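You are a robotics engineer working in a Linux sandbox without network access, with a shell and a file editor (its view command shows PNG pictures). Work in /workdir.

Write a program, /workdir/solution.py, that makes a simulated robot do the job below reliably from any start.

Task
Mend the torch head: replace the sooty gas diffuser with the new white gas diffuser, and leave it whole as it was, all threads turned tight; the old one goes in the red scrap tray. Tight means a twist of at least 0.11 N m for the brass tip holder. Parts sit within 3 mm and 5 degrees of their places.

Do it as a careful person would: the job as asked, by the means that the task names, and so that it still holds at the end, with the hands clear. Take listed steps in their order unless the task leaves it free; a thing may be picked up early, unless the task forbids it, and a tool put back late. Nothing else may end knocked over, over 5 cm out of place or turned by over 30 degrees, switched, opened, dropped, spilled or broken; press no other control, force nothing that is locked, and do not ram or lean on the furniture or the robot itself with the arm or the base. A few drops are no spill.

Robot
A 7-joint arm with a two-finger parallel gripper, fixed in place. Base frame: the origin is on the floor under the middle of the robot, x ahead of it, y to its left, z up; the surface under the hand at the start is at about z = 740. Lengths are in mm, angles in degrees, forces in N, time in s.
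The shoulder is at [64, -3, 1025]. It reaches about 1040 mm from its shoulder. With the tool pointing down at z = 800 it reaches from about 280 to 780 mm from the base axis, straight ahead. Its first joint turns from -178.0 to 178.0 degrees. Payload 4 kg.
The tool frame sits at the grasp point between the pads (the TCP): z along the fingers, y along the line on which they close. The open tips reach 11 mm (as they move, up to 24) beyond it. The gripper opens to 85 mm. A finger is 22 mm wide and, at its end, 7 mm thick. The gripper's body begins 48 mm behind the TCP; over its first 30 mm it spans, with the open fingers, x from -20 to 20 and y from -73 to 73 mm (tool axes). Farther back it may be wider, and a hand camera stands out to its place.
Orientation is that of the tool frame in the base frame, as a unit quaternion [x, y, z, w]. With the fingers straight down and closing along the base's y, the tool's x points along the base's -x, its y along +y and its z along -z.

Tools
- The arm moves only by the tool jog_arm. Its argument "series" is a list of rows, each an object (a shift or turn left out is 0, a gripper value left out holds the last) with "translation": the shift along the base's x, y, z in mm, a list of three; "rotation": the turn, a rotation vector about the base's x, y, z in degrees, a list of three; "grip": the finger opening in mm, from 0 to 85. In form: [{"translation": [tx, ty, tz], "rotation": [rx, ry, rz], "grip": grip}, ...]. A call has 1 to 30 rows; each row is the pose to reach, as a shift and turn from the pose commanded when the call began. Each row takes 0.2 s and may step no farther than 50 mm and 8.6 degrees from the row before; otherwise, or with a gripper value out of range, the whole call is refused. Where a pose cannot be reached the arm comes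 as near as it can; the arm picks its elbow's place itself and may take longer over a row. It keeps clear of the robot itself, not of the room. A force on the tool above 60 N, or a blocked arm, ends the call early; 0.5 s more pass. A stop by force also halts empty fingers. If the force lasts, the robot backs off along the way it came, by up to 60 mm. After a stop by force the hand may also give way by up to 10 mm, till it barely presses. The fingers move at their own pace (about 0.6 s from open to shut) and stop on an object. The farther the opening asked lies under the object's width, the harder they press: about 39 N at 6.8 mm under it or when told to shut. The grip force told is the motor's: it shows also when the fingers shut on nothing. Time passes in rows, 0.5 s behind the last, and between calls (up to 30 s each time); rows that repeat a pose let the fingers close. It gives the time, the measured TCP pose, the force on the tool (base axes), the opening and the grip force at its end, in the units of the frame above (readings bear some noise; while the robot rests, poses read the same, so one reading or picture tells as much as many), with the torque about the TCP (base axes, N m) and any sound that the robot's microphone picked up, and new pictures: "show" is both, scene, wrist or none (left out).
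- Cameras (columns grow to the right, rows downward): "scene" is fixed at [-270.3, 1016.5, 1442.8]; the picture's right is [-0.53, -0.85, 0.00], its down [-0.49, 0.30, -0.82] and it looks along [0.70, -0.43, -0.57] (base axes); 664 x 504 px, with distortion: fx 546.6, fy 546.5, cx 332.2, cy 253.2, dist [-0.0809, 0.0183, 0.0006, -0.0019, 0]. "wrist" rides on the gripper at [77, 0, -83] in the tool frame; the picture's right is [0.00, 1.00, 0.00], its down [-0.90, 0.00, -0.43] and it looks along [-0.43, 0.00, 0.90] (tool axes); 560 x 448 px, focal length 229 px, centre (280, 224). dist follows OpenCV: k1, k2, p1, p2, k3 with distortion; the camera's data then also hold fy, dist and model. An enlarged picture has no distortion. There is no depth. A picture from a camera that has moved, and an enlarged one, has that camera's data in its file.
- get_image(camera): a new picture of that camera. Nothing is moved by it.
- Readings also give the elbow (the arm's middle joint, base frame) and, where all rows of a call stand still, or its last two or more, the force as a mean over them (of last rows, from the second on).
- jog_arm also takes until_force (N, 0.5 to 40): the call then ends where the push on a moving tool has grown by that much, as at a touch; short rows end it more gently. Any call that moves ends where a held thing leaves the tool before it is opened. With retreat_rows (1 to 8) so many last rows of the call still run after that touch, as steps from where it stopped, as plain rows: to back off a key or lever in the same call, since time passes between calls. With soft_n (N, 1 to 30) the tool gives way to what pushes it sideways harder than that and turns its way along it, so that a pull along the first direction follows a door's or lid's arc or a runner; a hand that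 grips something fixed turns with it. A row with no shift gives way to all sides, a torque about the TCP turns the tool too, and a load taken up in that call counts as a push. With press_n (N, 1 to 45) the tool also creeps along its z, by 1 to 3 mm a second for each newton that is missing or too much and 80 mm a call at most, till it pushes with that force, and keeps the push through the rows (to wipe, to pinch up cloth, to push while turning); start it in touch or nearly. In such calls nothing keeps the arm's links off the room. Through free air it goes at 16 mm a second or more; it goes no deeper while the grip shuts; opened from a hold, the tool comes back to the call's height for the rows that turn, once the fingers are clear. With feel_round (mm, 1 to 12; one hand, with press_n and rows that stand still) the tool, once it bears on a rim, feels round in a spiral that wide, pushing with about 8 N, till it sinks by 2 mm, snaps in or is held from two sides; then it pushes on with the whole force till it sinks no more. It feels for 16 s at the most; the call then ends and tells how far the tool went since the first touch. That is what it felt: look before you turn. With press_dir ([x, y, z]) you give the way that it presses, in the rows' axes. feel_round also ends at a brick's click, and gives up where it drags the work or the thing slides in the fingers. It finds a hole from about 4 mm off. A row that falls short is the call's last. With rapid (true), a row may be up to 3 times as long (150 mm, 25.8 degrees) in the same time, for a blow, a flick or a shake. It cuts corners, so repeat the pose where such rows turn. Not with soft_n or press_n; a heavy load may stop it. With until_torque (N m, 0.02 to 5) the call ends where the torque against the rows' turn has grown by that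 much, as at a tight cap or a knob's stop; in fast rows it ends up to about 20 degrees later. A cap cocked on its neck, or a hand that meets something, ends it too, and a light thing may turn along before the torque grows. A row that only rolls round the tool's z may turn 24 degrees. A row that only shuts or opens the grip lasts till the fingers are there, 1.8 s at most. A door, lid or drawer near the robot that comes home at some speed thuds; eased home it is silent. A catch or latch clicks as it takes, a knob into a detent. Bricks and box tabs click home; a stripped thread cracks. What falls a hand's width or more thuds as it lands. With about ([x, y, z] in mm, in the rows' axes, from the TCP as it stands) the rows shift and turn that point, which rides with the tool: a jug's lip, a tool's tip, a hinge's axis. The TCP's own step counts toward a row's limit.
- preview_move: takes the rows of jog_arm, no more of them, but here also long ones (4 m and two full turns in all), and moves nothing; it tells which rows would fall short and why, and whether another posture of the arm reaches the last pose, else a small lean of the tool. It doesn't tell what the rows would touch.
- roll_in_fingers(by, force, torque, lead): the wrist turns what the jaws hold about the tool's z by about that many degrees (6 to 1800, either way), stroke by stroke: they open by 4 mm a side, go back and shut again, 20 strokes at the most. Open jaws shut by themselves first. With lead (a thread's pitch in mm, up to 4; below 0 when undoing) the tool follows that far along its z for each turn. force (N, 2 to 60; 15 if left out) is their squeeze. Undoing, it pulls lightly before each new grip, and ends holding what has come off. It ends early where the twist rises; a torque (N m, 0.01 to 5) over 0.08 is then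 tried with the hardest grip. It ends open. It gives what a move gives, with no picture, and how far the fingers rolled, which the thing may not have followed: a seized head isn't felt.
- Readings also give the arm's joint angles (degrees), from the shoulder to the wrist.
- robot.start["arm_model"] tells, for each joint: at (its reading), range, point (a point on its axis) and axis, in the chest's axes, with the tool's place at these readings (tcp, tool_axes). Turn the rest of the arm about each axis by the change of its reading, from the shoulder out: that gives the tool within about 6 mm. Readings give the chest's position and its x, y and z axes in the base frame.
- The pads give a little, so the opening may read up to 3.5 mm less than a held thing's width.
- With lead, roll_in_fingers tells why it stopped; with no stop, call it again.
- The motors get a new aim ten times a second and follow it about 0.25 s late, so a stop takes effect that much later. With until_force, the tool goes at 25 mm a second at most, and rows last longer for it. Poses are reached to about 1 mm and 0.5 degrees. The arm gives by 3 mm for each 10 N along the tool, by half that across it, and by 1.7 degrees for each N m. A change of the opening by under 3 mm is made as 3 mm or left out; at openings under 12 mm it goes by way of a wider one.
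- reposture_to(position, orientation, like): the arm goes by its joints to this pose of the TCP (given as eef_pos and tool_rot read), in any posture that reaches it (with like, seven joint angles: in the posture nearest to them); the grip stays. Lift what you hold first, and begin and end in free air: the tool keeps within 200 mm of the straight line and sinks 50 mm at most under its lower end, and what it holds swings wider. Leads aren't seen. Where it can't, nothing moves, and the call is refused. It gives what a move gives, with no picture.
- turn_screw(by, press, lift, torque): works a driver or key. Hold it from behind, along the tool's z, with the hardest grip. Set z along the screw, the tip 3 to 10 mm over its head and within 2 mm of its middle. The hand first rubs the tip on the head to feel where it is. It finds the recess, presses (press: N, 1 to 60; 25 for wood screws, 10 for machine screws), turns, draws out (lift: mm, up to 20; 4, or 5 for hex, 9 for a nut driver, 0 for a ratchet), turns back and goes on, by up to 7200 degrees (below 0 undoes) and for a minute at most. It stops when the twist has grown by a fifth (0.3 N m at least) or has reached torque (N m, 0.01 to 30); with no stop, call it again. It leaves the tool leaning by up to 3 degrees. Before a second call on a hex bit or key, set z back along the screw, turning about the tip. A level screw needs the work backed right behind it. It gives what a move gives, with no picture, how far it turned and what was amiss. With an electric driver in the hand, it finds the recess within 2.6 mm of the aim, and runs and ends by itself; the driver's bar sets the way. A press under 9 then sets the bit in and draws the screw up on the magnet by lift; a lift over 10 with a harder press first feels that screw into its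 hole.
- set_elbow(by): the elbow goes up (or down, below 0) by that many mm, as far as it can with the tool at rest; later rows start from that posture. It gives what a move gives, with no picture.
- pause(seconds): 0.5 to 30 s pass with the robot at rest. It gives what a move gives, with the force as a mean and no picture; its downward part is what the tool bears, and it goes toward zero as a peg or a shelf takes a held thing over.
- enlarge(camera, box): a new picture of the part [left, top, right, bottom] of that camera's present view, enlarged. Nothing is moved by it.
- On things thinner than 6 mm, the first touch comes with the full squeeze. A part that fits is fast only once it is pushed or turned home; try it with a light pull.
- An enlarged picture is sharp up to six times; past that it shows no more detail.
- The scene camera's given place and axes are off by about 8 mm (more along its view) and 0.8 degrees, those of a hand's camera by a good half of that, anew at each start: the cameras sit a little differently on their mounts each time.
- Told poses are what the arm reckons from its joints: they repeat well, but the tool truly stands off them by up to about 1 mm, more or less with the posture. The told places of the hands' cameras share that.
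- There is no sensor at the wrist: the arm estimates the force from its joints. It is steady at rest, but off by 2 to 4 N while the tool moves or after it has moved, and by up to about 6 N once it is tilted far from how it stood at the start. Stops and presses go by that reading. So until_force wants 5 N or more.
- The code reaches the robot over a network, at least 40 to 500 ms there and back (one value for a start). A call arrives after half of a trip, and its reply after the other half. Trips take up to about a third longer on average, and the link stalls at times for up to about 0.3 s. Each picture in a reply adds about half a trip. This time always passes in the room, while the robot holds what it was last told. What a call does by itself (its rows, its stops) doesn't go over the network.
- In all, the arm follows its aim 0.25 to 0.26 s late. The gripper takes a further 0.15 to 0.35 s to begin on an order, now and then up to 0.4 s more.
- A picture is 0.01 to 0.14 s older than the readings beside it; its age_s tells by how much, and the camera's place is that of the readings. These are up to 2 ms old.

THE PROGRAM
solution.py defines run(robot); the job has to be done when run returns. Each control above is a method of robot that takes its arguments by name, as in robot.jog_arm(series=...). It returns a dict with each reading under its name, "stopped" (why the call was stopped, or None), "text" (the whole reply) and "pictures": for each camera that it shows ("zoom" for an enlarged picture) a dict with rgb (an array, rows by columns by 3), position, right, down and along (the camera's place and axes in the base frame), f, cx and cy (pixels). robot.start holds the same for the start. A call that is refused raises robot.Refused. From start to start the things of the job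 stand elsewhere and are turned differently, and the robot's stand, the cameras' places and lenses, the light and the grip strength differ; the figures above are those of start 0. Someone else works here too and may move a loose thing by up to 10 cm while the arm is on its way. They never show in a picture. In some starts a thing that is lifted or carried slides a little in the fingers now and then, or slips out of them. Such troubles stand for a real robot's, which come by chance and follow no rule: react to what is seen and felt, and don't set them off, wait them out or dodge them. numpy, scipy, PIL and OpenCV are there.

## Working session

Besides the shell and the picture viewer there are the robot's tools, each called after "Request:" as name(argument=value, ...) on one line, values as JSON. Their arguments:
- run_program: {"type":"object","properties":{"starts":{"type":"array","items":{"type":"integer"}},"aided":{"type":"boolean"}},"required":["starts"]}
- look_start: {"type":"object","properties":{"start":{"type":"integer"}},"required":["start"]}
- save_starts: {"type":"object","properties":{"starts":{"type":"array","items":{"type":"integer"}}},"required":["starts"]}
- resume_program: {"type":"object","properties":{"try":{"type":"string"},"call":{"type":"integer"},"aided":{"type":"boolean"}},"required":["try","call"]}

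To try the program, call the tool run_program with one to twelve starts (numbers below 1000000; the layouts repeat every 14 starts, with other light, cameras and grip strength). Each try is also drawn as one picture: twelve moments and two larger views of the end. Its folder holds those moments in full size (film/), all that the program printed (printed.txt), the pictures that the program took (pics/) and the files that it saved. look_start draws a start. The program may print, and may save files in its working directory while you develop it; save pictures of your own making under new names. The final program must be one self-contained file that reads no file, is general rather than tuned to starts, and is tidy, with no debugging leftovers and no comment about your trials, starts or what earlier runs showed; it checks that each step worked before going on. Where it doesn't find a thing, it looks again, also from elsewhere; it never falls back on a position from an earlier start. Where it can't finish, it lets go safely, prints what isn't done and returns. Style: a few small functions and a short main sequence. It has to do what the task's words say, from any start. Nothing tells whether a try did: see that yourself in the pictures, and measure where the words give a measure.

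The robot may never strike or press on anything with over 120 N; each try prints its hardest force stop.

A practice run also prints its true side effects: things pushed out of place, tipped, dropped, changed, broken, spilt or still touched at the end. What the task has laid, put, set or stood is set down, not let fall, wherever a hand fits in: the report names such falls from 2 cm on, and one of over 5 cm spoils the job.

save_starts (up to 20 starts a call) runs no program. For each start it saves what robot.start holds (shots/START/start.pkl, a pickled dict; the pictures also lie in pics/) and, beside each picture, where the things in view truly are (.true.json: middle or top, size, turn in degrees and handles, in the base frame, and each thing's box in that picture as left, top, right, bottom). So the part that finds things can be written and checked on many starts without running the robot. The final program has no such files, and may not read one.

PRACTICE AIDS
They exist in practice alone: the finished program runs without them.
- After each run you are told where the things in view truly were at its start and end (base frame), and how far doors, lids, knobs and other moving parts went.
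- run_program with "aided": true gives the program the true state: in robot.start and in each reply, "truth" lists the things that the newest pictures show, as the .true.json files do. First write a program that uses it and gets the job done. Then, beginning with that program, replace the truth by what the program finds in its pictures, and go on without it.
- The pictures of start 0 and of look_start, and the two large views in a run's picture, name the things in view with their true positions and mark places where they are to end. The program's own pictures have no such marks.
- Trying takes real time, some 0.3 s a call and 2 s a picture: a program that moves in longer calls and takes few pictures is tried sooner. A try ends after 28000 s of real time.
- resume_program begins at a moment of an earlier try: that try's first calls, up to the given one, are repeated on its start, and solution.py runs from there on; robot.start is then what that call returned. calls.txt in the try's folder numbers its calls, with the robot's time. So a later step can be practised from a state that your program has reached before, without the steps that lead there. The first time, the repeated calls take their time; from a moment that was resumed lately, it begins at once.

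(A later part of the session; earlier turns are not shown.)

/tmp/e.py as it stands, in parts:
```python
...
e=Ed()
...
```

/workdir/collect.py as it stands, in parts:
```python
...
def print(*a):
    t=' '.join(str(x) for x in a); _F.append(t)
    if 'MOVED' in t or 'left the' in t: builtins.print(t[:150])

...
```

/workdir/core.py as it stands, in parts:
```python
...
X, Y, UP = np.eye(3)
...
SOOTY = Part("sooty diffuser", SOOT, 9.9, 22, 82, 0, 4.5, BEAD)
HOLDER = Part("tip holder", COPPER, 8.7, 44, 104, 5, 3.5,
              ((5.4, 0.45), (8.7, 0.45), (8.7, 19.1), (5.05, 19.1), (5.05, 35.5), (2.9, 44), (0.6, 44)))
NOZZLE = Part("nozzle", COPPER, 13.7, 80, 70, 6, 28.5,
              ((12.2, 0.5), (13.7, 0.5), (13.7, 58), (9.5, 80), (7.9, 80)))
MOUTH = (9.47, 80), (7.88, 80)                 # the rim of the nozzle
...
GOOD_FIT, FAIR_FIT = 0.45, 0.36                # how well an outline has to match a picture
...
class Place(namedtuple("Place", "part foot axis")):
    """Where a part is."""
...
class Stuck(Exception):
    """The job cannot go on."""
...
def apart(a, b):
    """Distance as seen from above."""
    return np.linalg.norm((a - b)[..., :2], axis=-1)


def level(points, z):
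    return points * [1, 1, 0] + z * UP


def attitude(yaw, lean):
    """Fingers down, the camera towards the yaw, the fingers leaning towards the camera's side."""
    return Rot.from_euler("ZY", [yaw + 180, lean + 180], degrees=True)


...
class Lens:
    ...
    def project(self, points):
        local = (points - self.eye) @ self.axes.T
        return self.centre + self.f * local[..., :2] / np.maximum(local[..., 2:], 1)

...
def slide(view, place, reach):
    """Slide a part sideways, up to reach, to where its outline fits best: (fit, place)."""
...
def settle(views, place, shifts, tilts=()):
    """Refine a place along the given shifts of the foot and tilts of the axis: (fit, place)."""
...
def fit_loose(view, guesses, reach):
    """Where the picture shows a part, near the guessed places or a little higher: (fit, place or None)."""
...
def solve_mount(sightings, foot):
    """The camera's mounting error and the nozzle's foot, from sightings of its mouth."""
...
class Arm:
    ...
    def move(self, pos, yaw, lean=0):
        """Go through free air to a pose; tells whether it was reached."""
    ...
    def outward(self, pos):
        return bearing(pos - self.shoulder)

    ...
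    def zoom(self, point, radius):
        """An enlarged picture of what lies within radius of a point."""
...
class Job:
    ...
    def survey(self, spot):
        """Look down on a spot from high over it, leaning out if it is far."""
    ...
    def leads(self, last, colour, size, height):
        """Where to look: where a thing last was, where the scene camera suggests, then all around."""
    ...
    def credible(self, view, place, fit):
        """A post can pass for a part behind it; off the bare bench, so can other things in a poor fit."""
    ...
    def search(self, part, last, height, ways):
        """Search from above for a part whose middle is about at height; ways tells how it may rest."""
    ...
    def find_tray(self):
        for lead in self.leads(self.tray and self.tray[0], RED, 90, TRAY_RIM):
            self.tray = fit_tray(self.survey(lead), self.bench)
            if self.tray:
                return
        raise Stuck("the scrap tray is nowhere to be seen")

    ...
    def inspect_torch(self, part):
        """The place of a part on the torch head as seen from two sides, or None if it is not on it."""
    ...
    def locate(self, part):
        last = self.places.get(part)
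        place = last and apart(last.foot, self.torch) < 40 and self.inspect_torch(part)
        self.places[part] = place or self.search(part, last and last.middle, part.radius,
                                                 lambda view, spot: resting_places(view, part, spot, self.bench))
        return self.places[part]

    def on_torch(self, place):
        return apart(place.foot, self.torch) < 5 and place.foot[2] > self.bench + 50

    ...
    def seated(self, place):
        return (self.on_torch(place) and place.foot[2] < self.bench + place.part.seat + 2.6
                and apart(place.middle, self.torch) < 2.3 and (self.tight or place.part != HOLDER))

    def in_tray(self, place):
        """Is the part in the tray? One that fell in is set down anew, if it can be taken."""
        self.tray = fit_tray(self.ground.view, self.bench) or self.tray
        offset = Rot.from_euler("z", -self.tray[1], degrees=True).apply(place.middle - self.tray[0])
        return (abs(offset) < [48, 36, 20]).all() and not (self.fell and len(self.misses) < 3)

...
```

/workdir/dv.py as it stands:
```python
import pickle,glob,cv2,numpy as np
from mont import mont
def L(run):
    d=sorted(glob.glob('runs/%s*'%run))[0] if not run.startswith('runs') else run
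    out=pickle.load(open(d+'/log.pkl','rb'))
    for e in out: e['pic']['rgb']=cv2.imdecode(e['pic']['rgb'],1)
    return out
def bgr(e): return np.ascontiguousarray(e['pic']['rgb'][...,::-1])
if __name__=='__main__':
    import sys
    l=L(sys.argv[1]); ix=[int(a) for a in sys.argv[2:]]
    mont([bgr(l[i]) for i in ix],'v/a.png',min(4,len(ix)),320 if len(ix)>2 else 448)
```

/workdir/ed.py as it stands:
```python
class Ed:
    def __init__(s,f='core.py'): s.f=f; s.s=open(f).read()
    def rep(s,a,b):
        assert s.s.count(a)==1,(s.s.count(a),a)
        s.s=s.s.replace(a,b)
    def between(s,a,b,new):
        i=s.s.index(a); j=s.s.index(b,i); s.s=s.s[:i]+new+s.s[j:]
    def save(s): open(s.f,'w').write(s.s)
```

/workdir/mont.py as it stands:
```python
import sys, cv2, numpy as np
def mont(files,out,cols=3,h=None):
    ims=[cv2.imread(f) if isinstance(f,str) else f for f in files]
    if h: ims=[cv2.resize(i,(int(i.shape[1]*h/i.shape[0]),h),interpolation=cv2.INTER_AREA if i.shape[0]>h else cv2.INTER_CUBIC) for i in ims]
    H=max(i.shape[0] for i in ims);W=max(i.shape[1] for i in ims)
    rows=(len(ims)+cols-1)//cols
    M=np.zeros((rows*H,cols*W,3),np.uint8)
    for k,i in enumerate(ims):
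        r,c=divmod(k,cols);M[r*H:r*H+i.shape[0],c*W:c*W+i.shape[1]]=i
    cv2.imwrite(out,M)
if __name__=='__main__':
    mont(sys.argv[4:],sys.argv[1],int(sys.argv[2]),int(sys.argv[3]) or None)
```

```bash
cd /workdir && cat runs/030_*/log.txt runs/024_*/log.txt | grep -o "heard: [a-z, ]*" | sort | uniq -c; grep -h "screw_on.*roll" runs/030_*/log.txt | grep stopped | sed 's/ F \[[^]]*\]//; s/ J \[[^]]*\]//' | cut -c1-220; grep -n "LOCATE\|survey/travel/move" runs/030_start85/log.txt | sed 's/ F \[[^]]*\]//; s/ J \[[^]]*\]//' | cut -c1-150 | head -60
```

```text
     23 heard: pop
     22 heard: snap
      3 heard: thud
133  482.8  371 screw_on/roll/<genexpr> 0 [501.7, 396.4, 873.0] yaw 36 lean -0 w 25.8 ['fingers rolled: 361.0', 'strokes: 5', 'stopped: the twist at the wrist rose to the torque asked for']
149  529.9  462 screw_on/roll/<genexpr> 0 [466.0, 501.4, 873.2] yaw 32 lean 0 w 25.9 ['fingers rolled: 373.0', 'strokes: 5', 'stopped: the twist at the wrist rose to the torque asked for']
151  549.9  444 screw_on/roll/<genexpr> 0 [431.5, 466.6, 873.1] yaw 39 lean -1 w 26.0 ['fingers rolled: 361.0', 'strokes: 5', 'stopped: the twist at the wrist rose to the torque asked for']
189  617.0  513 screw_on/roll/<genexpr> 0 [396.1, 502.2, 873.0] yaw 33 lean 0 w 26.0 ['fingers rolled: 373.0', 'strokes: 5', 'stopped: the twist at the wrist rose to the torque asked for']
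147  488.4  417 screw_on/roll/<genexpr> 0 [585.1, -124.9, 872.2] yaw -30 lean -0 w 25.9 ['fingers rolled: 531.0', 'strokes: 6', 'stopped: the twist at the wrist rose to the torque asked for']
151  567.7  478 screw_on/roll/<genexpr> 0 [431.7, 466.9, 872.3] yaw 38 lean 1 w 26.0 ['fingers rolled: 361.0', 'strokes: 5', 'stopped: the twist at the wrist rose to the torque asked for']
161  585.1  482 screw_on/roll/<genexpr> 0 [584.6, -75.2, 874.5] yaw 180 lean -1 w 27.2 ['fingers rolled: 331.0', 'strokes: 4', 'stopped: the twist at the wrist rose to the torque asked for']
157  520.5  438 screw_on/roll/<genexpr> 0 [534.9, -74.5, 871.0] yaw -140 lean -1 w 25.8 ['fingers rolled: 502.0', 'strokes: 5', 'stopped: the twist at the wrist rose to the torque asked for']
133  476.4  358 screw_on/roll/<genexpr> 0 [533.8, 25.5, 871.6] yaw -145 lean 0 w 27.1 ['fingers rolled: 513.0', 'strokes: 5', 'stopped: the twist at the wrist rose to the torque asked for']
156  512.7  451 screw_on/roll/<genexpr> 0 [430.9, 466.5, 871.0] yaw -25 lean 0 w 25.9 ['fingers rolled: 477.0', 'strokes: 5', 'stopped: the twist at the wrist rose to the torque asked for']
153  522.8  462 screw_on/roll/<genexpr> 0 [431.9, 466.8, 872.7] yaw 38 lean -0 w 25.9 ['fingers rolled: 361.0', 'strokes: 5', 'stopped: the twist at the wrist rose to the torque asked for']
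180  565.1  487 screw_on/roll/<genexpr> 0 [431.6, 466.6, 872.5] yaw 35 lean -0 w 25.9 ['fingers rolled: 373.0', 'strokes: 5', 'stopped: the twist at the wrist rose to the torque asked for']
2:  2    5.4    4 survey/travel/move 22 [602.1, 126.1, 1043.1] yaw 20 lean 16 w 85.2 
3:  3    6.5    5 survey/travel/move 2 [616.9, 121.0, 1040.3] yaw 13 lean 17 w 85.2 
9:  7   10.8   10 survey/travel/move 11 [429.3, 433.4, 1040.5] yaw 49 lean 2 w 85.2 
40: 28   42.1   38 survey/travel/move 21 [597.5, 190.4, 1040.5] yaw 19 lean 10 w 85.2 
44: 31   45.3   41 survey/travel/move 10 [409.1, 449.8, 1040.6] yaw 52 lean 40 w 85.2 
57: 38   53.0   56 survey/travel/move 5 [402.9, 455.5, 1039.7] yaw 53 lean 15 w 85.2 
71: 45   61.3   68 survey/travel/move 4 [422.1, 400.9, 1040.7] yaw 48 lean 0 w 85.2 
84: 52   70.0   80 survey/travel/move 5 [310.9, 511.6, 1040.3] yaw 64 lean 5 w 85.2 
89:  LOCATE 54 white diffuser [366.9 445.8 751.5] ax [0. 0. 1.] err [0.9 0.8 0.5] tilt 0
90: 55   73.2   84 survey/travel/move 5 [415.6, 445.7, 1040.5] yaw 51 lean 2 w 85.2 
97:  LOCATE 60 nozzle [431.6 467.1 850.4] ax [-0.  0.  1.] err [0.6 0.1 0.4] tilt 0
110: 72  108.7  109 survey/travel/move 4 [499.1, 338.6, 1040.4] yaw 38 lean -0 w 41.5 
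115:  LOCATE 74 nozzle [510.1 347.1 780.5] ax [0. 0. 1.] err [-0.9  0.1  0.5] tilt 0
121:  LOCATE 78 tip holder [431.6 467.1 867.1] ax [-0.  0.  1.] err [0.6 0.1 1.1] tilt 0
137: 93  287.2  248 survey/travel/move 5 [379.7, 277.4, 1040.6] yaw 41 lean -0 w 31.2 
142:  LOCATE 95 tip holder [391.8 287.7 762.5] ax [0. 0. 1.] err [-0.2  0.7  0.5] tilt 0
148:  LOCATE 99 sooty diffuser [431.6 467.1 833.6] ax [-0.    0.01  1.  ] err [0.6 0.1 0.6] tilt 0
166:114  323.8  276 survey/travel/move 6 [590.8, 206.2, 1040.2] yaw 21 lean 12 w 34.0 
173:  LOCATE 117 sooty diffuser [665.3 234.3 755. ] ax [0. 0. 1.] err [ 0.3  0.3 -0. ] tilt 0
175:118  328.9  281 survey/travel/move 10 [358.5, 433.9, 1040.1] yaw 56 lean 0 w 34.0 
180:  LOCATE 120 white diffuser [366.7 445.5 751.5] ax [0. 0. 1.] err [0.7 0.5 0.5] tilt 0
205:  LOCATE 140 white diffuser [431.5 467.3 833.3] ax [-0.01  0.02  1.  ] err [0.5 0.3 0.3] tilt 0
207:141  374.4  312 survey/travel/move 7 [380.2, 278.3, 1040.5] yaw 41 lean 0 w 34.0 
212:  LOCATE 143 tip holder [391.9 287.6 762.5] ax [0. 0. 1.] err [-0.1  0.6  0.5] tilt 0
233:160  410.2  364 survey/travel/move 5 [381.0, 278.0, 1040.4] yaw 41 lean -0 w 31.2 
238:  LOCATE 162 tip holder [392.3 288.2 762.5] ax [0. 0. 1.] err [0.3 0.2 0.5] tilt 0
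266:  LOCATE 185 tip holder [431.5 467.1 866.5] ax [-0.01  0.    1.  ] err [0.5 0.1 0.5] tilt 0
268:186  576.3  495 survey/travel/move 6 [498.3, 337.7, 1041.4] yaw 38 lean 0 w 25.9 
273:  LOCATE 188 nozzle [510.8 347.6 780.5] ax [0. 0. 1.] err [-0.2  0.6  0.5] tilt 0
303:  LOCATE 213 nozzle [431.4 467.3 850.2] ax [-0.    0.01  1.  ] err [0.4 0.3 0.2] tilt 1
```

```bash
cd /workdir && sed -n 41,88p runs/030_start85/log.txt | sed 's/ F \[[^]]*\]//; s/ J \[[^]]*\]//; s/find_all.//; s/locate.search.zoom enlarge//' | cut -c1-130 | paste -sd' ' | sed 's/  */ /g' | fold -w 220; python3 - <<'EOF'
from dv import *
l=L('030_start85'); es=[e for e in l if 29<=e['n']<=54 and e['cam']!='zoom'][:6]; print([e['n'] for e in es])
mont([bgr(e) for e in es],'v/a.png',3,400)
EOF
```

```text
 29 find_tray/survey/look get_image pic 17 tray (array([665.73291016, 232.96026611, 744.48927158]), 134.8220977783203) 30 locate/search/leads get_image pic 18 31 45.3 41 survey/travel/move 10 [409.1, 449.8, 1040.6] yaw 5
2 lean 40 w 85.2 32 locate/search/survey/look get_image pic 19 33 pic 20 fit [0.22, 0.23, 0.21] None 34 pic 21 fit [0.47, 0.5, 0.49] white diffuser [565.9 769.5 754.7] ax [-0.84 0.55 0. ] err [199.9 324.5 3.7] tilt 0 alo
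ne 0.32 35 pic 22 fit [0.33, 0.34, 0.28] None 36 pic 23 fit [0.18, 0.18, 0.15] None 37 pic 24 fit [0.32, 0.35, 0.32] None 38 53.0 56 survey/travel/move 5 [402.9, 455.5, 1039.7] yaw 53 lean 15 w 85.2 39 locate/search/surv
ey/look get_image pic 25 40 pic 26 fit [0.38, 0.38, 0.5] white diffuser [488.4 516.2 755.9] ax [0.7 0.71 0. ] err [122.4 71.2 4.9] tilt 0 alone 0.40 41 pic 27 fit [0.26, 0.27, 0.28] None 42 pic 28 fit [0.51, 0.45, 0.49] 
white diffuser [412.9 431.5 750.4] ax [-0.69 -0.73 0. ] err [ 46.9 -13.5 -0.6] tilt 0 alone 0.33 43 pic 29 fit [0.43, 0.43, 0.45] None 44 pic 30 fit [0.4, 0.4, 0.39] None 45 61.3 68 survey/travel/move 4 [422.1, 400.9, 10
40.7] yaw 48 lean 0 w 85.2 46 locate/search/survey/look get_image pic 31 47 pic 32 fit [0.39, 0.39, 0.39] None 48 pic 33 fit [0.38, 0.38, 0.38] None 49 pic 34 fit [0.48, 0.4, 0.36] white diffuser [395. 451.4 757.7] ax [-
0.71 -0.7 0. ] err [29. 6.4 6.7] tilt 0 alone 0.20 50 pic 35 fit [0.29, 0.29, 0.31] None 51 pic 36 fit [0.39, 0.44, 0.36] None 52 70.0 80 survey/travel/move 5 [310.9, 511.6, 1040.3] yaw 64 lean 5 w 85.2 53 locate/search/
survey/look get_image pic 37 54 pic 38 fit [0.68, 0.44, 0.44] white diffuser [366.9 445.8 751.5] ax [0. 0. 1.] err [0.9 0.8 0.5] tilt 0 alone 0.80
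[29, 30, 32, 39, 46, 53]
```

View /workdir/v/a.png

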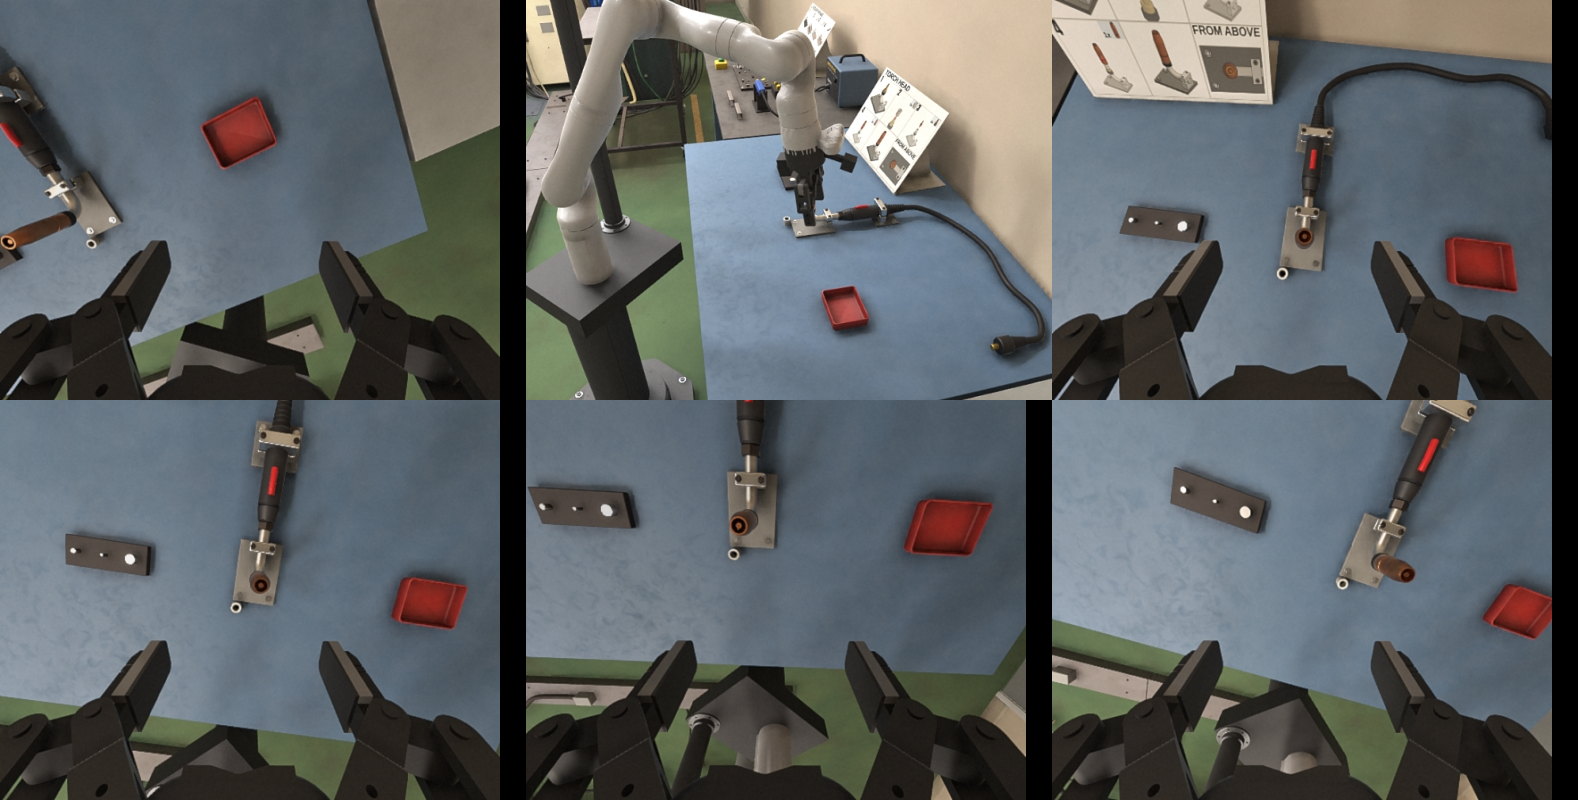

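```bash
cd /workdir && cat > solution.py <<'EOF'
def run(robot):
    r = robot.jog_arm(series=[{'grip':0.0}]); print('base', r['wrist_torque'][2])
    out=[]
    for i in range(14):
        r = robot.jog_arm(series=[{'rotation':[0,0,2.0]}]*3)
        out.append(round(r['wrist_torque'][2],3))
    print(out)
    print([ (t['name'], t.get('centre'), t.get('turn_deg', t.get('yaw'))) for t in robot.get_image(camera='wrist').get('truth') if 'holder' in t['name']])
EOF
```

```text
(no output)
```

Request:
resume_program(try="030_start74", call=133, aided=true)

```text
start 74: the program ran to its end; ended at 501 s after 16 calls; force stops 0; side effects: svc tip is still touched; picture: runs/031_start74/film.png
truly, at the start (base frame, mm): white gas diffuser middle [407.0, 469.0, 751.0], turned 160.0 degrees; brass tip holder middle [502.0, 396.0, 866.0], turned 45.0 degrees; copper gas nozzle middle [502.0, 396.0, 850.0], turned 45.0 degrees; red scrap tray top [735.0, 162.0, 743.0], turned -45.0 degrees
truly, at the end (base frame, mm): white gas diffuser middle [502.0, 396.0, 833.0], turned 158.0 degrees; brass tip holder middle [502.0, 396.0, 866.0], turned 46.0 degrees; copper gas nozzle middle [561.0, 256.0, 780.0], turned 24.0 degrees; sooty gas diffuser middle [735.0, 164.0, 755.0], turned 48.0 degrees; red scrap tray top [735.0, 162.0, 743.0], turned -45.0 degrees; peg block middle [304.0, 594.0, 753.0], turned 135.0 degrees; red scrap tray middle [735.0, 162.0, 752.0], turned -45.0 degrees; leaflet middle [518.0, 828.0, 873.0], turned -55.0 degrees
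base 0.04
[-0.06, -0.19, 0.0, -0.07, 0.04, 0.03, -0.03, 0.05, 0.0, -0.01, 0.02, 0.15, 0.08, 0.1]
[('brass tip holder', [502.0, 396.0, 866.0], 46.0)]
```

```bash
cd /workdir && cat > solution.py <<'EOF'
def run(robot):
    for t in (0.05, 0.11, 0.15, 0.2, 0.25, 0.3, 0.6):
        r = robot.roll_in_fingers(by=1800, lead=1.25, force=20, torque=t)
        ex=[l for l in r['text'].split('\n') if l.startswith(('fingers','stopped','heard'))]
        p = robot.enlarge(camera='wrist', box=[180,100,380,260])
        print(t, ex, [(x.get('centre'), x.get('turn_deg', x.get('yaw'))) for x in p.get('truth') if 'holder' in x['name']])
EOF
```

```text
(no output)
```

Request:
resume_program(try="030_start74", call=132, aided=true)

```text
start 74: the program ran to its end; ended at 600 s after 14 calls; force stops 0; side effects: none; picture: runs/032_start74/film.png
truly, at the start (base frame, mm): white gas diffuser middle [407.0, 469.0, 751.0], turned 160.0 degrees; brass tip holder middle [502.0, 396.0, 866.0], turned 45.0 degrees; copper gas nozzle middle [502.0, 396.0, 850.0], turned 45.0 degrees; red scrap tray top [735.0, 162.0, 743.0], turned -45.0 degrees
truly, at the end (base frame, mm): white gas diffuser middle [502.0, 396.0, 833.0], turned 155.0 degrees; brass tip holder middle [502.0, 396.0, 866.0], turned 17.0 degrees; copper gas nozzle middle [561.0, 256.0, 780.0], turned 24.0 degrees; sooty gas diffuser middle [735.0, 164.0, 755.0], turned 48.0 degrees; red scrap tray top [735.0, 162.0, 743.0], turned -45.0 degrees; peg block middle [304.0, 594.0, 753.0], turned 135.0 degrees; red scrap tray middle [735.0, 162.0, 752.0], turned -45.0 degrees; leaflet middle [518.0, 828.0, 873.0], turned -55.0 degrees
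0.05 ['fingers rolled: 322.0', 'stopped: the twist at the wrist rose to the torque asked for'] [([502.0, 396.0, 866.0], 35.0)]
0.11 ['fingers rolled: 2.0', 'stopped: the twist at the wrist rose to the torque asked for'] [([502.0, 396.0, 866.0], 29.0)]
0.15 ['fingers rolled: 0.0', 'stopped: the twist at the wrist rose to the torque asked for'] [([502.0, 396.0, 866.0], 29.0)]
0.2 ['fingers rolled: 2.0', 'stopped: the twist at the wrist rose to the torque asked for'] [([502.0, 396.0, 866.0], 24.0)]
0.25 ['fingers rolled: 2.0', 'stopped: the twist at the wrist rose to the torque asked for'] [([502.0, 396.0, 866.0], 22.0)]
0.3 ['fingers rolled: 29.0', 'stopped: the twist at the wrist rose to the torque asked for'] [([502.0, 396.0, 866.0], 21.0)]
0.6 ['fingers rolled: 386.0', 'stopped: it turns too hard, or the strokes slip, at about 0.43 N m'] [([502.0, 396.0, 866.0], 17.0)]
```

```bash
cd /workdir && cp core.py core_v2.py && cat > /tmp/e.py <<'EOF'
from ed import Ed
e=Ed()
e.between('    def search(self','    def find_tray(self','''    def search(self, part, last, height, ways):
        """Yield matches for a part whose middle is about at height; ways tells how it may rest."""
        for lead in self.leads(last, part.colour, part.length, height):
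            spots = self.survey(lead).spots(part.colour, part.length, self.bench + height, lead)
            for spot in spots[apart(spots, lead) < 220][:6]:
                view = self.arm.zoom(spot, part.length / 2 + 25)
                fit, place = fit_loose(view, ways(view, spot), 8 + part.length / 6)
                if place and self.credible(view, place, fit):
                    yield place
                    break
        raise Stuck(f"the {part.name} is nowhere to be seen")

    def sight_nozzle(self, guess):
        """Sight the nozzle from all sides, which fixes the camera's mount: its foot, or None."""
        foot, sightings = guess, []
        for turn, lean, aim in SIGHTS:
            yaw, mouth = self.arm.outward(foot) + turn, foot + NOZZLE.length * UP
            self.arm.move(mouth - attitude(yaw, lean).apply(aim), yaw, lean)
            sighting = fit_mouth(self.arm.zoom(mouth - 15 * UP, 36), foot)
            if sighting:
                sightings.append(sighting)
                self.arm.mount, foot, error = solve_mount(sightings, guess)
        if len(sightings) > 4 and error < 1.5:
            return foot
        self.arm.mount = np.zeros(6)
        return None

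    def find_torch(self):
        matches = self.search(NOZZLE, None, NOZZLE.seat + 40,
                              lambda view, spot: [Place(NOZZLE, spot - 40 * UP, UP)])
        feet = (self.sight_nozzle(match.foot) for match in matches)
        foot = next(foot for foot in feet if foot is not None)
        self.bench = foot[2] - NOZZLE.seat
        self.torch = level(foot, self.bench)
        self.places = {p: Place(p, self.torch + p.seat * UP, UP) for p in (NOZZLE, HOLDER, SOOTY)}

''')
e.rep('''def resting_places(view''','''def fit_mouth(view, foot):
    """A sighting of the nozzle's mouth (picture, pixel, distance), or None."""
    rim = Place(NOZZLE._replace(profile=MOUTH, length=2 * NOZZLE.length), foot, UP)
    rim, depth = slide(view, rim, 14)[1], (rim.middle - view.eye) / 20
    fit, rim = max((settle([view], rim._replace(foot=rim.foot + k * depth), [X, Y, depth])
                    for k in (-1, 0, 1)), key=lambda s: s[0])
    if fit < GOOD_FIT:
        return None
    return view.picture, view.project(rim.middle), np.linalg.norm(rim.middle - view.eye)


def resting_places(view''')
e.rep('''TRIES = 10
''','''TRIES = 10

# Views of the nozzle's mouth: turn and lean of the hand, and the mouth's place in the tool frame.
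SIGHTS = ((0, 0, (0, 0, 110)), (-120, 0, (0, 0, 100)), (-90, 25, (0, 0, 60)), (-60, 0, (0, 0, 35)),
          (0, 0, (60, 70, 60)), (0, 0, (60, -70, 60)), (90, 25, (0, 0, 60)), (120, 0, (0, 0, 35)))
''')
e.between('    def locate(self','    def on_torch(self','''    def locate(self, part):
        """Look for a part on the torch head if it was last near that, else on the bench."""
        last = self.places.get(part)
        place = last and apart(last.foot, self.torch) < 40 and self.inspect_torch(part)
        if not place:
            place = next(self.search(part, last and last.middle, part.radius,
                                     lambda view, spot: resting_places(view, part, spot, self.bench)))
        self.places[part] = place
        return place

''')
e.between('    def seated(self','    def in_tray(self','''    def seated(self, place):
        """Is the part home on the torch head? One that fell there is set on anew."""
        home = apart(place.middle, self.torch) < 2.3 and place.foot[2] < self.bench + place.part.seat + 2.6
        return self.on_torch(place) and home and not self.fell and (self.tight or place.part != HOLDER)

''')
e.rep('self.arm.held, self.grasp, self.misses = part, grasp, []','self.arm.held, self.grasp, self.misses, self.fell = part, grasp, [], False')
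e.rep('part, self.arm.held, self.fell = self.arm.held, None, False','part, self.arm.held = self.arm.held, None')
e.save()
EOF
python3 /tmp/e.py && awk 'length>110 {print FILENAME": "FNR": "length}' core.py; cat core.py dev.py > solution.py; python3 -c "import solution"
```

```text
core.py: 238: 111
core.py: 657: 115
```

Request:
run_program(starts=[86,87,88,89,90,91,92,93,94,95,96,97], aided=true)

```text
start 86: the program ran to its end; ended at 562 s after 167 calls; force stops 0; side effects: none; picture: runs/033_start86/film.png
truly, at the start (base frame, mm): white gas diffuser middle [628.0, 78.0, 751.0], turned 138.0 degrees; copper gas nozzle middle [535.0, -125.0, 850.0], turned 0.0 degrees; red scrap tray top [535.0, -455.0, 743.0], turned -90.0 degrees
truly, at the end (base frame, mm): brass tip holder middle [535.0, -125.0, 866.0], turned 174.0 degrees; copper gas nozzle middle [535.0, -125.0, 850.0], turned 9.0 degrees; sooty gas diffuser middle [536.0, -456.0, 755.0], turned 15.0 degrees; red scrap tray top [535.0, -455.0, 743.0], turned -90.0 degrees; peg block middle [535.0, 155.0, 753.0], turned 90.0 degrees; red scrap tray middle [535.0, -455.0, 752.0], turned -90.0 degrees
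  seated True nozzl -0.3 0.3 true tilt 1
The torch head is mended.
calls 167 pics 48 cpu 22 real 391

start 87: the program ran to its end; ended at 531 s after 167 calls; force stops 0; side effects: none; picture: runs/033_start87/film.png
truly, at the start (base frame, mm): white gas diffuser middle [504.0, 40.0, 751.0], turned -44.0 degrees; copper gas nozzle middle [585.0, 25.0, 850.0], turned 0.0 degrees; red scrap tray top [585.0, -305.0, 743.0], turned -90.0 degrees; peg block middle [585.0, 305.0, 753.0], turned 90.0 degrees
truly, at the end (base frame, mm): brass tip holder middle [585.0, 25.0, 866.0], turned 155.0 degrees; copper gas nozzle middle [585.0, 25.0, 850.0], turned -7.0 degrees; sooty gas diffuser middle [586.0, -305.0, 755.0], turned -2.0 degrees; red scrap tray top [585.0, -305.0, 743.0], turned -90.0 degrees; peg block middle [585.0, 305.0, 753.0], turned 90.0 degrees; red scrap tray middle [585.0, -305.0, 752.0], turned -90.0 degrees
  seated True nozzl 0.2 0.4 true tilt 0
The torch head is mended.
calls 167 pics 48 cpu 22 real 366

start 88: the program ran to its end; ended at 577 s after 166 calls; force stops 0; side effects: none; picture: runs/033_start88/film.png
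truly, at the start (base frame, mm): white gas diffuser middle [407.0, 469.0, 751.0], turned 160.0 degrees; copper gas nozzle middle [502.0, 396.0, 850.0], turned 45.0 degrees; red scrap tray top [735.0, 162.0, 743.0], turned -45.0 degrees
truly, at the end (base frame, mm): brass tip holder middle [502.0, 396.0, 866.0], turned 36.0 degrees; copper gas nozzle middle [503.0, 396.0, 850.0], turned 30.0 degrees; sooty gas diffuser middle [737.0, 161.0, 755.0], turned 48.0 degrees; red scrap tray top [735.0, 162.0, 743.0], turned -45.0 degrees; peg block middle [304.0, 594.0, 753.0], turned 135.0 degrees; red scrap tray middle [735.0, 162.0, 752.0], turned -45.0 degrees
  seated True nozzl -0.1 0.4 true tilt 1
The torch head is mended.
calls 166 pics 48 cpu 22 real 395

start 89: the program ran to its end; ended at 723 s after 226 calls; force stops 0; side effects: none; picture: runs/033_start89/film.png
truly, at the start (base frame, mm): white gas diffuser middle [166.0, 713.0, 751.0], turned -148.0 degrees; copper gas nozzle middle [467.0, 502.0, 850.0], turned 45.0 degrees; red scrap tray top [700.0, 269.0, 743.0], turned -45.0 degrees
truly, at the end (base frame, mm): brass tip holder middle [467.0, 502.0, 866.0], turned 45.0 degrees; copper gas nozzle middle [467.0, 502.0, 850.0], turned 39.0 degrees; sooty gas diffuser middle [702.0, 270.0, 755.0], turned 36.0 degrees; red scrap tray top [700.0, 269.0, 743.0], turned -45.0 degrees; peg block middle [269.0, 700.0, 753.0], turned 135.0 degrees; red scrap tray middle [700.0, 269.0, 752.0], turned -45.0 degrees
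  95 white [-302  210   11] up [-7, 20, 20, 0]
  SLIP at call 145 [465.7, 502.9, 904.9] 0.0 ['feel_on', 'move']
  154 tip h [-69 -62  12] top 149 [-33, 55, -35, 0]
  seated True nozzl -0.0 0.1 true tilt 0
The torch head is mended.
calls 226 pics 59 cpu 27 real 473

start 90: the program ran to its end; ended at 612 s after 189 calls; force stops 0; side effects: none; picture: runs/033_start90/film.png
truly, at the start (base frame, mm): white gas diffuser middle [369.0, 636.0, 751.0], turned 10.0 degrees; copper gas nozzle middle [431.0, 467.0, 850.0], turned 45.0 degrees; red scrap tray top [665.0, 233.0, 743.0], turned -45.0 degrees
truly, at the end (base frame, mm): brass tip holder middle [431.0, 467.0, 866.0], turned 19.0 degrees; copper gas nozzle middle [432.0, 467.0, 850.0], turned 56.0 degrees; sooty gas diffuser middle [666.0, 234.0, 755.0], turned 38.0 degrees; red scrap tray top [665.0, 233.0, 743.0], turned -45.0 degrees; peg block middle [233.0, 665.0, 753.0], turned 135.0 degrees; red scrap tray middle [665.0, 233.0, 752.0], turned -45.0 degrees
  97 white [-63 169  11] up [26, 20, 20, 0]
  seated True nozzl 0.4 0.5 true tilt 1
The torch head is mended.
calls 189 pics 55 cpu 26 real 417

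start 91: the program ran to its end; ended at 620 s after 217 calls; force stops 0; side effects: none; picture: runs/033_start91/film.png
truly, at the start (base frame, mm): white gas diffuser middle [234.0, 764.0, 751.0], turned -108.0 degrees; brass tip holder middle [396.0, 502.0, 866.0], turned 45.0 degrees; copper gas nozzle middle [396.0, 502.0, 850.0], turned 45.0 degrees; red scrap tray top [629.0, 269.0, 743.0], turned -45.0 degrees; red scrap tray middle [629.0, 269.0, 752.0], turned -45.0 degrees
truly, at the end (base frame, mm): brass tip holder middle [396.0, 502.0, 866.0], turned 27.0 degrees; copper gas nozzle middle [396.0, 502.0, 850.0], turned 38.0 degrees; sooty gas diffuser middle [631.0, 270.0, 755.0], turned 31.0 degrees; red scrap tray top [629.0, 269.0, 743.0], turned -45.0 degrees; peg block middle [198.0, 700.0, 753.0], turned 135.0 degrees; red scrap tray middle [629.0, 269.0, 752.0], turned -45.0 degrees; leaflet middle [422.0, 907.0, 873.0], turned -26.0 degrees
  94 white [-162  263   11] up [-2, 20, 20, 0]
  SLIP at call 169 [475.4, 380.6, 878.2] 0.0 ['feel_on', 'rise']
  SLIP at call 185 [477.2, 377.7, 907.3] 0.0 ['feel_on', 'rise']
  seated True nozzl 0.4 0.1 true tilt 0
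The torch head is mended.
calls 217 pics 58 cpu 28 real 431

start 92: the program ran to its end; ended at 555 s after 181 calls; force stops 0; side effects: none; picture: runs/033_start92/film.png
truly, at the start (base frame, mm): white gas diffuser middle [667.0, 99.0, 751.0], turned 90.0 degrees; copper gas nozzle middle [585.0, -125.0, 850.0], turned 0.0 degrees; red scrap tray top [585.0, -455.0, 743.0], turned -90.0 degrees
truly, at the end (base frame, mm): brass tip holder middle [585.0, -125.0, 866.0], turned 175.0 degrees; copper gas nozzle middle [585.0, -125.0, 850.0], turned 7.0 degrees; sooty gas diffuser middle [585.0, -455.0, 755.0], turned 14.0 degrees; red scrap tray top [585.0, -455.0, 743.0], turned -90.0 degrees; peg block middle [585.0, 155.0, 753.0], turned 90.0 degrees; red scrap tray middle [585.0, -455.0, 752.0], turned -90.0 degrees
  MISS bench 103 white diffuser
  seated True nozzl 0.6 0.2 true tilt 0
The torch head is mended.
calls 181 pics 51 cpu 23 real 379

start 93: the program ran to its end; ended at 629 s after 187 calls; force stops 0; side effects: none; picture: runs/033_start93/film.png
truly, at the start (base frame, mm): white gas diffuser middle [148.0, 672.0, 751.0], turned -113.0 degrees; copper gas nozzle middle [431.0, 467.0, 850.0], turned 45.0 degrees; red scrap tray top [665.0, 233.0, 743.0], turned -45.0 degrees; peg block middle [233.0, 665.0, 753.0], turned 135.0 degrees
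truly, at the end (base frame, mm): brass tip holder middle [431.0, 467.0, 866.0], turned 23.0 degrees; copper gas nozzle middle [431.0, 467.0, 850.0], turned 57.0 degrees; sooty gas diffuser middle [666.0, 233.0, 755.0], turned 38.0 degrees; red scrap tray top [665.0, 233.0, 743.0], turned -45.0 degrees; peg block middle [233.0, 665.0, 753.0], turned 135.0 degrees; red scrap tray middle [665.0, 233.0, 752.0], turned -45.0 degrees
  94 white [-283  206   11] up [-23, 20, 20, 0]
  seated True nozzl -1.0 0.2 true tilt 0
The torch head is mended.
calls 187 pics 52 cpu 24 real 430

start 94: the program ran to its end; ended at 570 s after 170 calls; force stops 0; side effects: none; picture: runs/033_start94/film.png
truly, at the start (base frame, mm): white gas diffuser middle [617.0, 343.0, 751.0], turned 101.0 degrees; copper gas nozzle middle [585.0, -75.0, 850.0], turned 0.0 degrees; red scrap tray top [585.0, -405.0, 743.0], turned -90.0 degrees
truly, at the end (base frame, mm): brass tip holder middle [585.0, -75.0, 866.0], turned 164.0 degrees; copper gas nozzle middle [585.0, -75.0, 850.0], turned -4.0 degrees; sooty gas diffuser middle [586.0, -403.0, 755.0], turned 8.0 degrees; red scrap tray top [585.0, -405.0, 743.0], turned -90.0 degrees; peg block middle [585.0, 205.0, 753.0], turned 90.0 degrees; red scrap tray middle [585.0, -405.0, 752.0], turned -90.0 degrees
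  seated True nozzl 0.2 0.2 true tilt 0
The torch head is mended.
calls 170 pics 48 cpu 22 real 388

start 95: the program ran to its end; ended at 573 s after 168 calls; force stops 0; side effects: none; picture: runs/033_start95/film.png
truly, at the start (base frame, mm): white gas diffuser middle [438.0, -31.0, 751.0], turned -105.0 degrees; copper gas nozzle middle [535.0, -75.0, 850.0], turned 0.0 degrees; red scrap tray top [535.0, -405.0, 743.0], turned -90.0 degrees; peg block middle [535.0, 205.0, 753.0], turned 90.0 degrees
truly, at the end (base frame, mm): brass tip holder middle [535.0, -75.0, 866.0], turned -87.0 degrees; copper gas nozzle middle [535.0, -75.0, 850.0], turned 8.0 degrees; sooty gas diffuser middle [535.0, -404.0, 755.0], turned 9.0 degrees; red scrap tray top [535.0, -405.0, 743.0], turned -90.0 degrees; peg block middle [535.0, 205.0, 753.0], turned 90.0 degrees; red scrap tray middle [535.0, -405.0, 752.0], turned -90.0 degrees; leaflet middle [788.0, 239.0, 873.0], turned -102.0 degrees
  ROLL 59 -1800 it turns too hard, or the strokes slip, at about 0.36 N m
  seated True nozzl 0.4 0.2 true tilt 1
The torch head is mended.
calls 168 pics 48 cpu 22 real 393

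start 96: the program ran to its end; ended at 520 s after 168 calls; force stops 0; side effects: none; picture: runs/033_start96/film.png
truly, at the start (base frame, mm): white gas diffuser middle [503.0, 129.0, 751.0], turned 41.0 degrees; copper gas nozzle middle [535.0, 25.0, 850.0], turned 0.0 degrees; red scrap tray top [535.0, -305.0, 743.0], turned -90.0 degrees; red scrap tray middle [535.0, -305.0, 752.0], turned -90.0 degrees
truly, at the end (base frame, mm): brass tip holder middle [535.0, 25.0, 866.0], turned 155.0 degrees; copper gas nozzle middle [535.0, 25.0, 850.0], turned -9.0 degrees; sooty gas diffuser middle [539.0, -302.0, 755.0], turned -4.0 degrees; red scrap tray top [535.0, -305.0, 743.0], turned -90.0 degrees; peg block middle [535.0, 305.0, 753.0], turned 90.0 degrees; red scrap tray middle [535.0, -305.0, 752.0], turned -90.0 degrees
  seated True nozzl -0.4 0.3 true tilt 1
The torch head is mended.
calls 168 pics 48 cpu 22 real 359

start 97: the program ran to its end; ended at 682 s after 192 calls; force stops 0; side effects: none; picture: runs/033_start97/film.png
truly, at the start (base frame, mm): white gas diffuser middle [342.0, 488.0, 751.0], turned 40.0 degrees; copper gas nozzle middle [431.0, 467.0, 850.0], turned 45.0 degrees; red scrap tray top [665.0, 233.0, 743.0], turned -45.0 degrees; red scrap tray middle [665.0, 233.0, 752.0], turned -45.0 degrees
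truly, at the end (base frame, mm): brass tip holder middle [431.0, 467.0, 866.0], turned 131.0 degrees; copper gas nozzle middle [431.0, 466.0, 850.0], turned 43.0 degrees; sooty gas diffuser middle [666.0, 234.0, 755.0], turned 38.0 degrees; red scrap tray top [665.0, 233.0, 743.0], turned -45.0 degrees; peg block middle [233.0, 665.0, 753.0], turned 135.0 degrees; red scrap tray middle [665.0, 233.0, 752.0], turned -45.0 degrees; leaflet middle [434.0, 871.0, 873.0], turned -48.0 degrees
  SLIP at call 63 [431.8, 467.1, 897.4] 10.0 ['close_on']
  SLIP at call 128 [427.5, 438.9, 905.5] 0.0 ['feel_on', 'move']
  seated True nozzl 0.1 0.2 true tilt 0
The torch head is mended.
calls 192 pics 55 cpu 25 real 430
```

```bash
cd /workdir && for s in 033_start88 030_start74 033_start89 033_start97; do grep "roll" runs/$s/log.txt | sed 's/ F \[[^]]*\]//; s/ J \[[^]]*\]//' | cut -c1-170; echo; done; cp solution.py sol_dev.py; cat > solution.py <<'EOF'
def run(robot):
    for t in (0.11, 0.2, 0.2, 0.3):
        r = robot.roll_in_fingers(by=1800, lead=1.25, force=20, torque=t)
        ex=[l for l in r['text'].split('\n') if l.startswith(('fingers','stopped','heard'))]
        p = robot.enlarge(camera='wrist', box=[180,100,380,260])
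        print(t, ex, [(x.get('centre'), x.get('turn_deg', x.get('yaw'))) for x in p.get('truth') if 'holder' in x['name']])
EOF
```

```text
 56  172.7  130 take_from_torch/unscrew/roll/<genexpr> 0 [502.2, 396.7, 873.9] yaw -139 lean -0 w 26.4 ['fingers rolled: -900.0', 'strokes: 6']
 57  238.1  169 take_from_torch/unscrew/roll/<genexpr> 0 [501.6, 396.8, 881.3] yaw -139 lean -1 w 17.5 ['fingers rolled: -720.0', 'strokes: 5', 'stopped: it has come off 
127  377.8  262 screw_on/roll/<genexpr> 0 [502.5, 396.0, 875.2] yaw -78 lean -0 w 25.9 ['fingers rolled: 120.0', 'strokes: 2']
129  451.1  309 screw_on/roll/<genexpr> 0 [502.2, 396.1, 873.0] yaw -138 lean -0 w 25.9 ['fingers rolled: 960.0', 'strokes: 6']
130  499.6  341 screw_on/roll/<genexpr> 0 [502.8, 396.9, 872.1] yaw 21 lean 0 w 25.9 ['fingers rolled: 373.0', 'strokes: 5', 'stopped: the twist at the wrist rose to the 

 56  163.8  145 take_from_torch/unscrew/roll/<genexpr> 0 [501.9, 396.4, 875.1] yaw -138 lean 0 w 26.2 ['fingers rolled: -900.0', 'strokes: 6']
 57  229.5  189 take_from_torch/unscrew/roll/<genexpr> 0 [500.9, 395.7, 882.8] yaw -138 lean 0 w 17.5 ['fingers rolled: -720.0', 'strokes: 5', 'stopped: it has come off i
130  363.0  294 screw_on/roll/<genexpr> 0 [502.9, 396.9, 876.0] yaw -78 lean -0 w 25.8 ['fingers rolled: 120.0', 'strokes: 2']
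132  435.7  339 screw_on/roll/<genexpr> 0 [502.0, 396.2, 873.8] yaw -138 lean -0 w 25.8 ['fingers rolled: 960.0', 'strokes: 6']
133  482.8  371 screw_on/roll/<genexpr> 0 [501.7, 396.4, 873.0] yaw 36 lean -0 w 25.8 ['fingers rolled: 361.0', 'strokes: 5', 'stopped: the twist at the wrist rose to the

 58  188.6  142 take_from_torch/unscrew/roll/<genexpr> 0 [466.3, 501.8, 873.4] yaw -129 lean -0 w 27.2 ['fingers rolled: -900.0', 'strokes: 6']
 59  254.2  184 take_from_torch/unscrew/roll/<genexpr> 0 [466.7, 501.6, 881.2] yaw -129 lean -0 w 16.8 ['fingers rolled: -720.0', 'strokes: 5', 'stopped: it has come off 
189  534.4  356 screw_on/roll/<genexpr> 0 [465.8, 502.7, 876.0] yaw -69 lean 0 w 26.0 ['fingers rolled: 120.0', 'strokes: 2']
191  607.5  401 screw_on/roll/<genexpr> 0 [466.0, 501.9, 873.6] yaw -119 lean -0 w 26.0 ['fingers rolled: 950.0', 'strokes: 6']
192  655.6  432 screw_on/roll/<genexpr> 0 [466.7, 502.5, 872.1] yaw 30 lean 0 w 26.0 ['fingers rolled: 373.0', 'strokes: 5', 'stopped: the twist at the wrist rose to the 

 60  202.3  152 take_from_torch/unscrew/roll/<genexpr> 0 [431.6, 466.7, 874.9] yaw -119 lean -0 w 26.0 ['fingers rolled: -910.0', 'strokes: 6']
 61  268.4  192 take_from_torch/unscrew/roll/<genexpr> 0 [431.5, 467.4, 881.9] yaw -119 lean -0 w 16.8 ['fingers rolled: -720.0', 'strokes: 5', 'stopped: it has come off 
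153  480.9  317 screw_on/roll/<genexpr> 0 [431.7, 465.9, 875.8] yaw -69 lean -0 w 26.5 ['fingers rolled: 120.0', 'strokes: 2']
155  554.0  355 screw_on/roll/<genexpr> 0 [432.3, 467.6, 874.0] yaw -129 lean -1 w 26.5 ['fingers rolled: 960.0', 'strokes: 6']
156  601.9  385 screw_on/roll/<genexpr> 0 [431.1, 466.5, 872.2] yaw 26 lean 1 w 26.8 ['fingers rolled: 373.0', 'strokes: 5', 'stopped: the twist at the wrist rose to the 
```

Request:
resume_program(try="033_start88", call=130, aided=true)

```text
start 88: the program ran to its end; ended at 588 s after 8 calls; force stops 0; side effects: none; picture: runs/034_start88/film.png
truly, at the start (base frame, mm): white gas diffuser middle [407.0, 469.0, 751.0], turned 160.0 degrees; copper gas nozzle middle [502.0, 396.0, 850.0], turned 45.0 degrees; red scrap tray top [735.0, 162.0, 743.0], turned -45.0 degrees
truly, at the end (base frame, mm): white gas diffuser middle [503.0, 396.0, 833.0], turned 155.0 degrees; brass tip holder middle [502.0, 396.0, 866.0], turned 29.0 degrees; copper gas nozzle middle [562.0, 257.0, 780.0], turned 23.0 degrees; sooty gas diffuser middle [737.0, 161.0, 755.0], turned 48.0 degrees; red scrap tray top [735.0, 162.0, 743.0], turned -45.0 degrees; peg block middle [304.0, 594.0, 753.0], turned 135.0 degrees; red scrap tray middle [735.0, 162.0, 752.0], turned -45.0 degrees; leaflet middle [518.0, 828.0, 873.0], turned -55.0 degrees
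0.11 ['fingers rolled: 1.0', 'stopped: the twist at the wrist rose to the torque asked for'] [([502.0, 396.0, 866.0], 35.0)]
0.2 ['fingers rolled: 2.0', 'stopped: the twist at the wrist rose to the torque asked for'] [([502.0, 396.0, 866.0], 34.0)]
0.2 ['fingers rolled: 1.0', 'stopped: the twist at the wrist rose to the torque asked for'] [([502.0, 396.0, 866.0], 33.0)]
0.3 ['fingers rolled: 353.0', 'stopped: the twist at the wrist rose to the torque asked for'] [([502.0, 396.0, 866.0], 29.0)]
```

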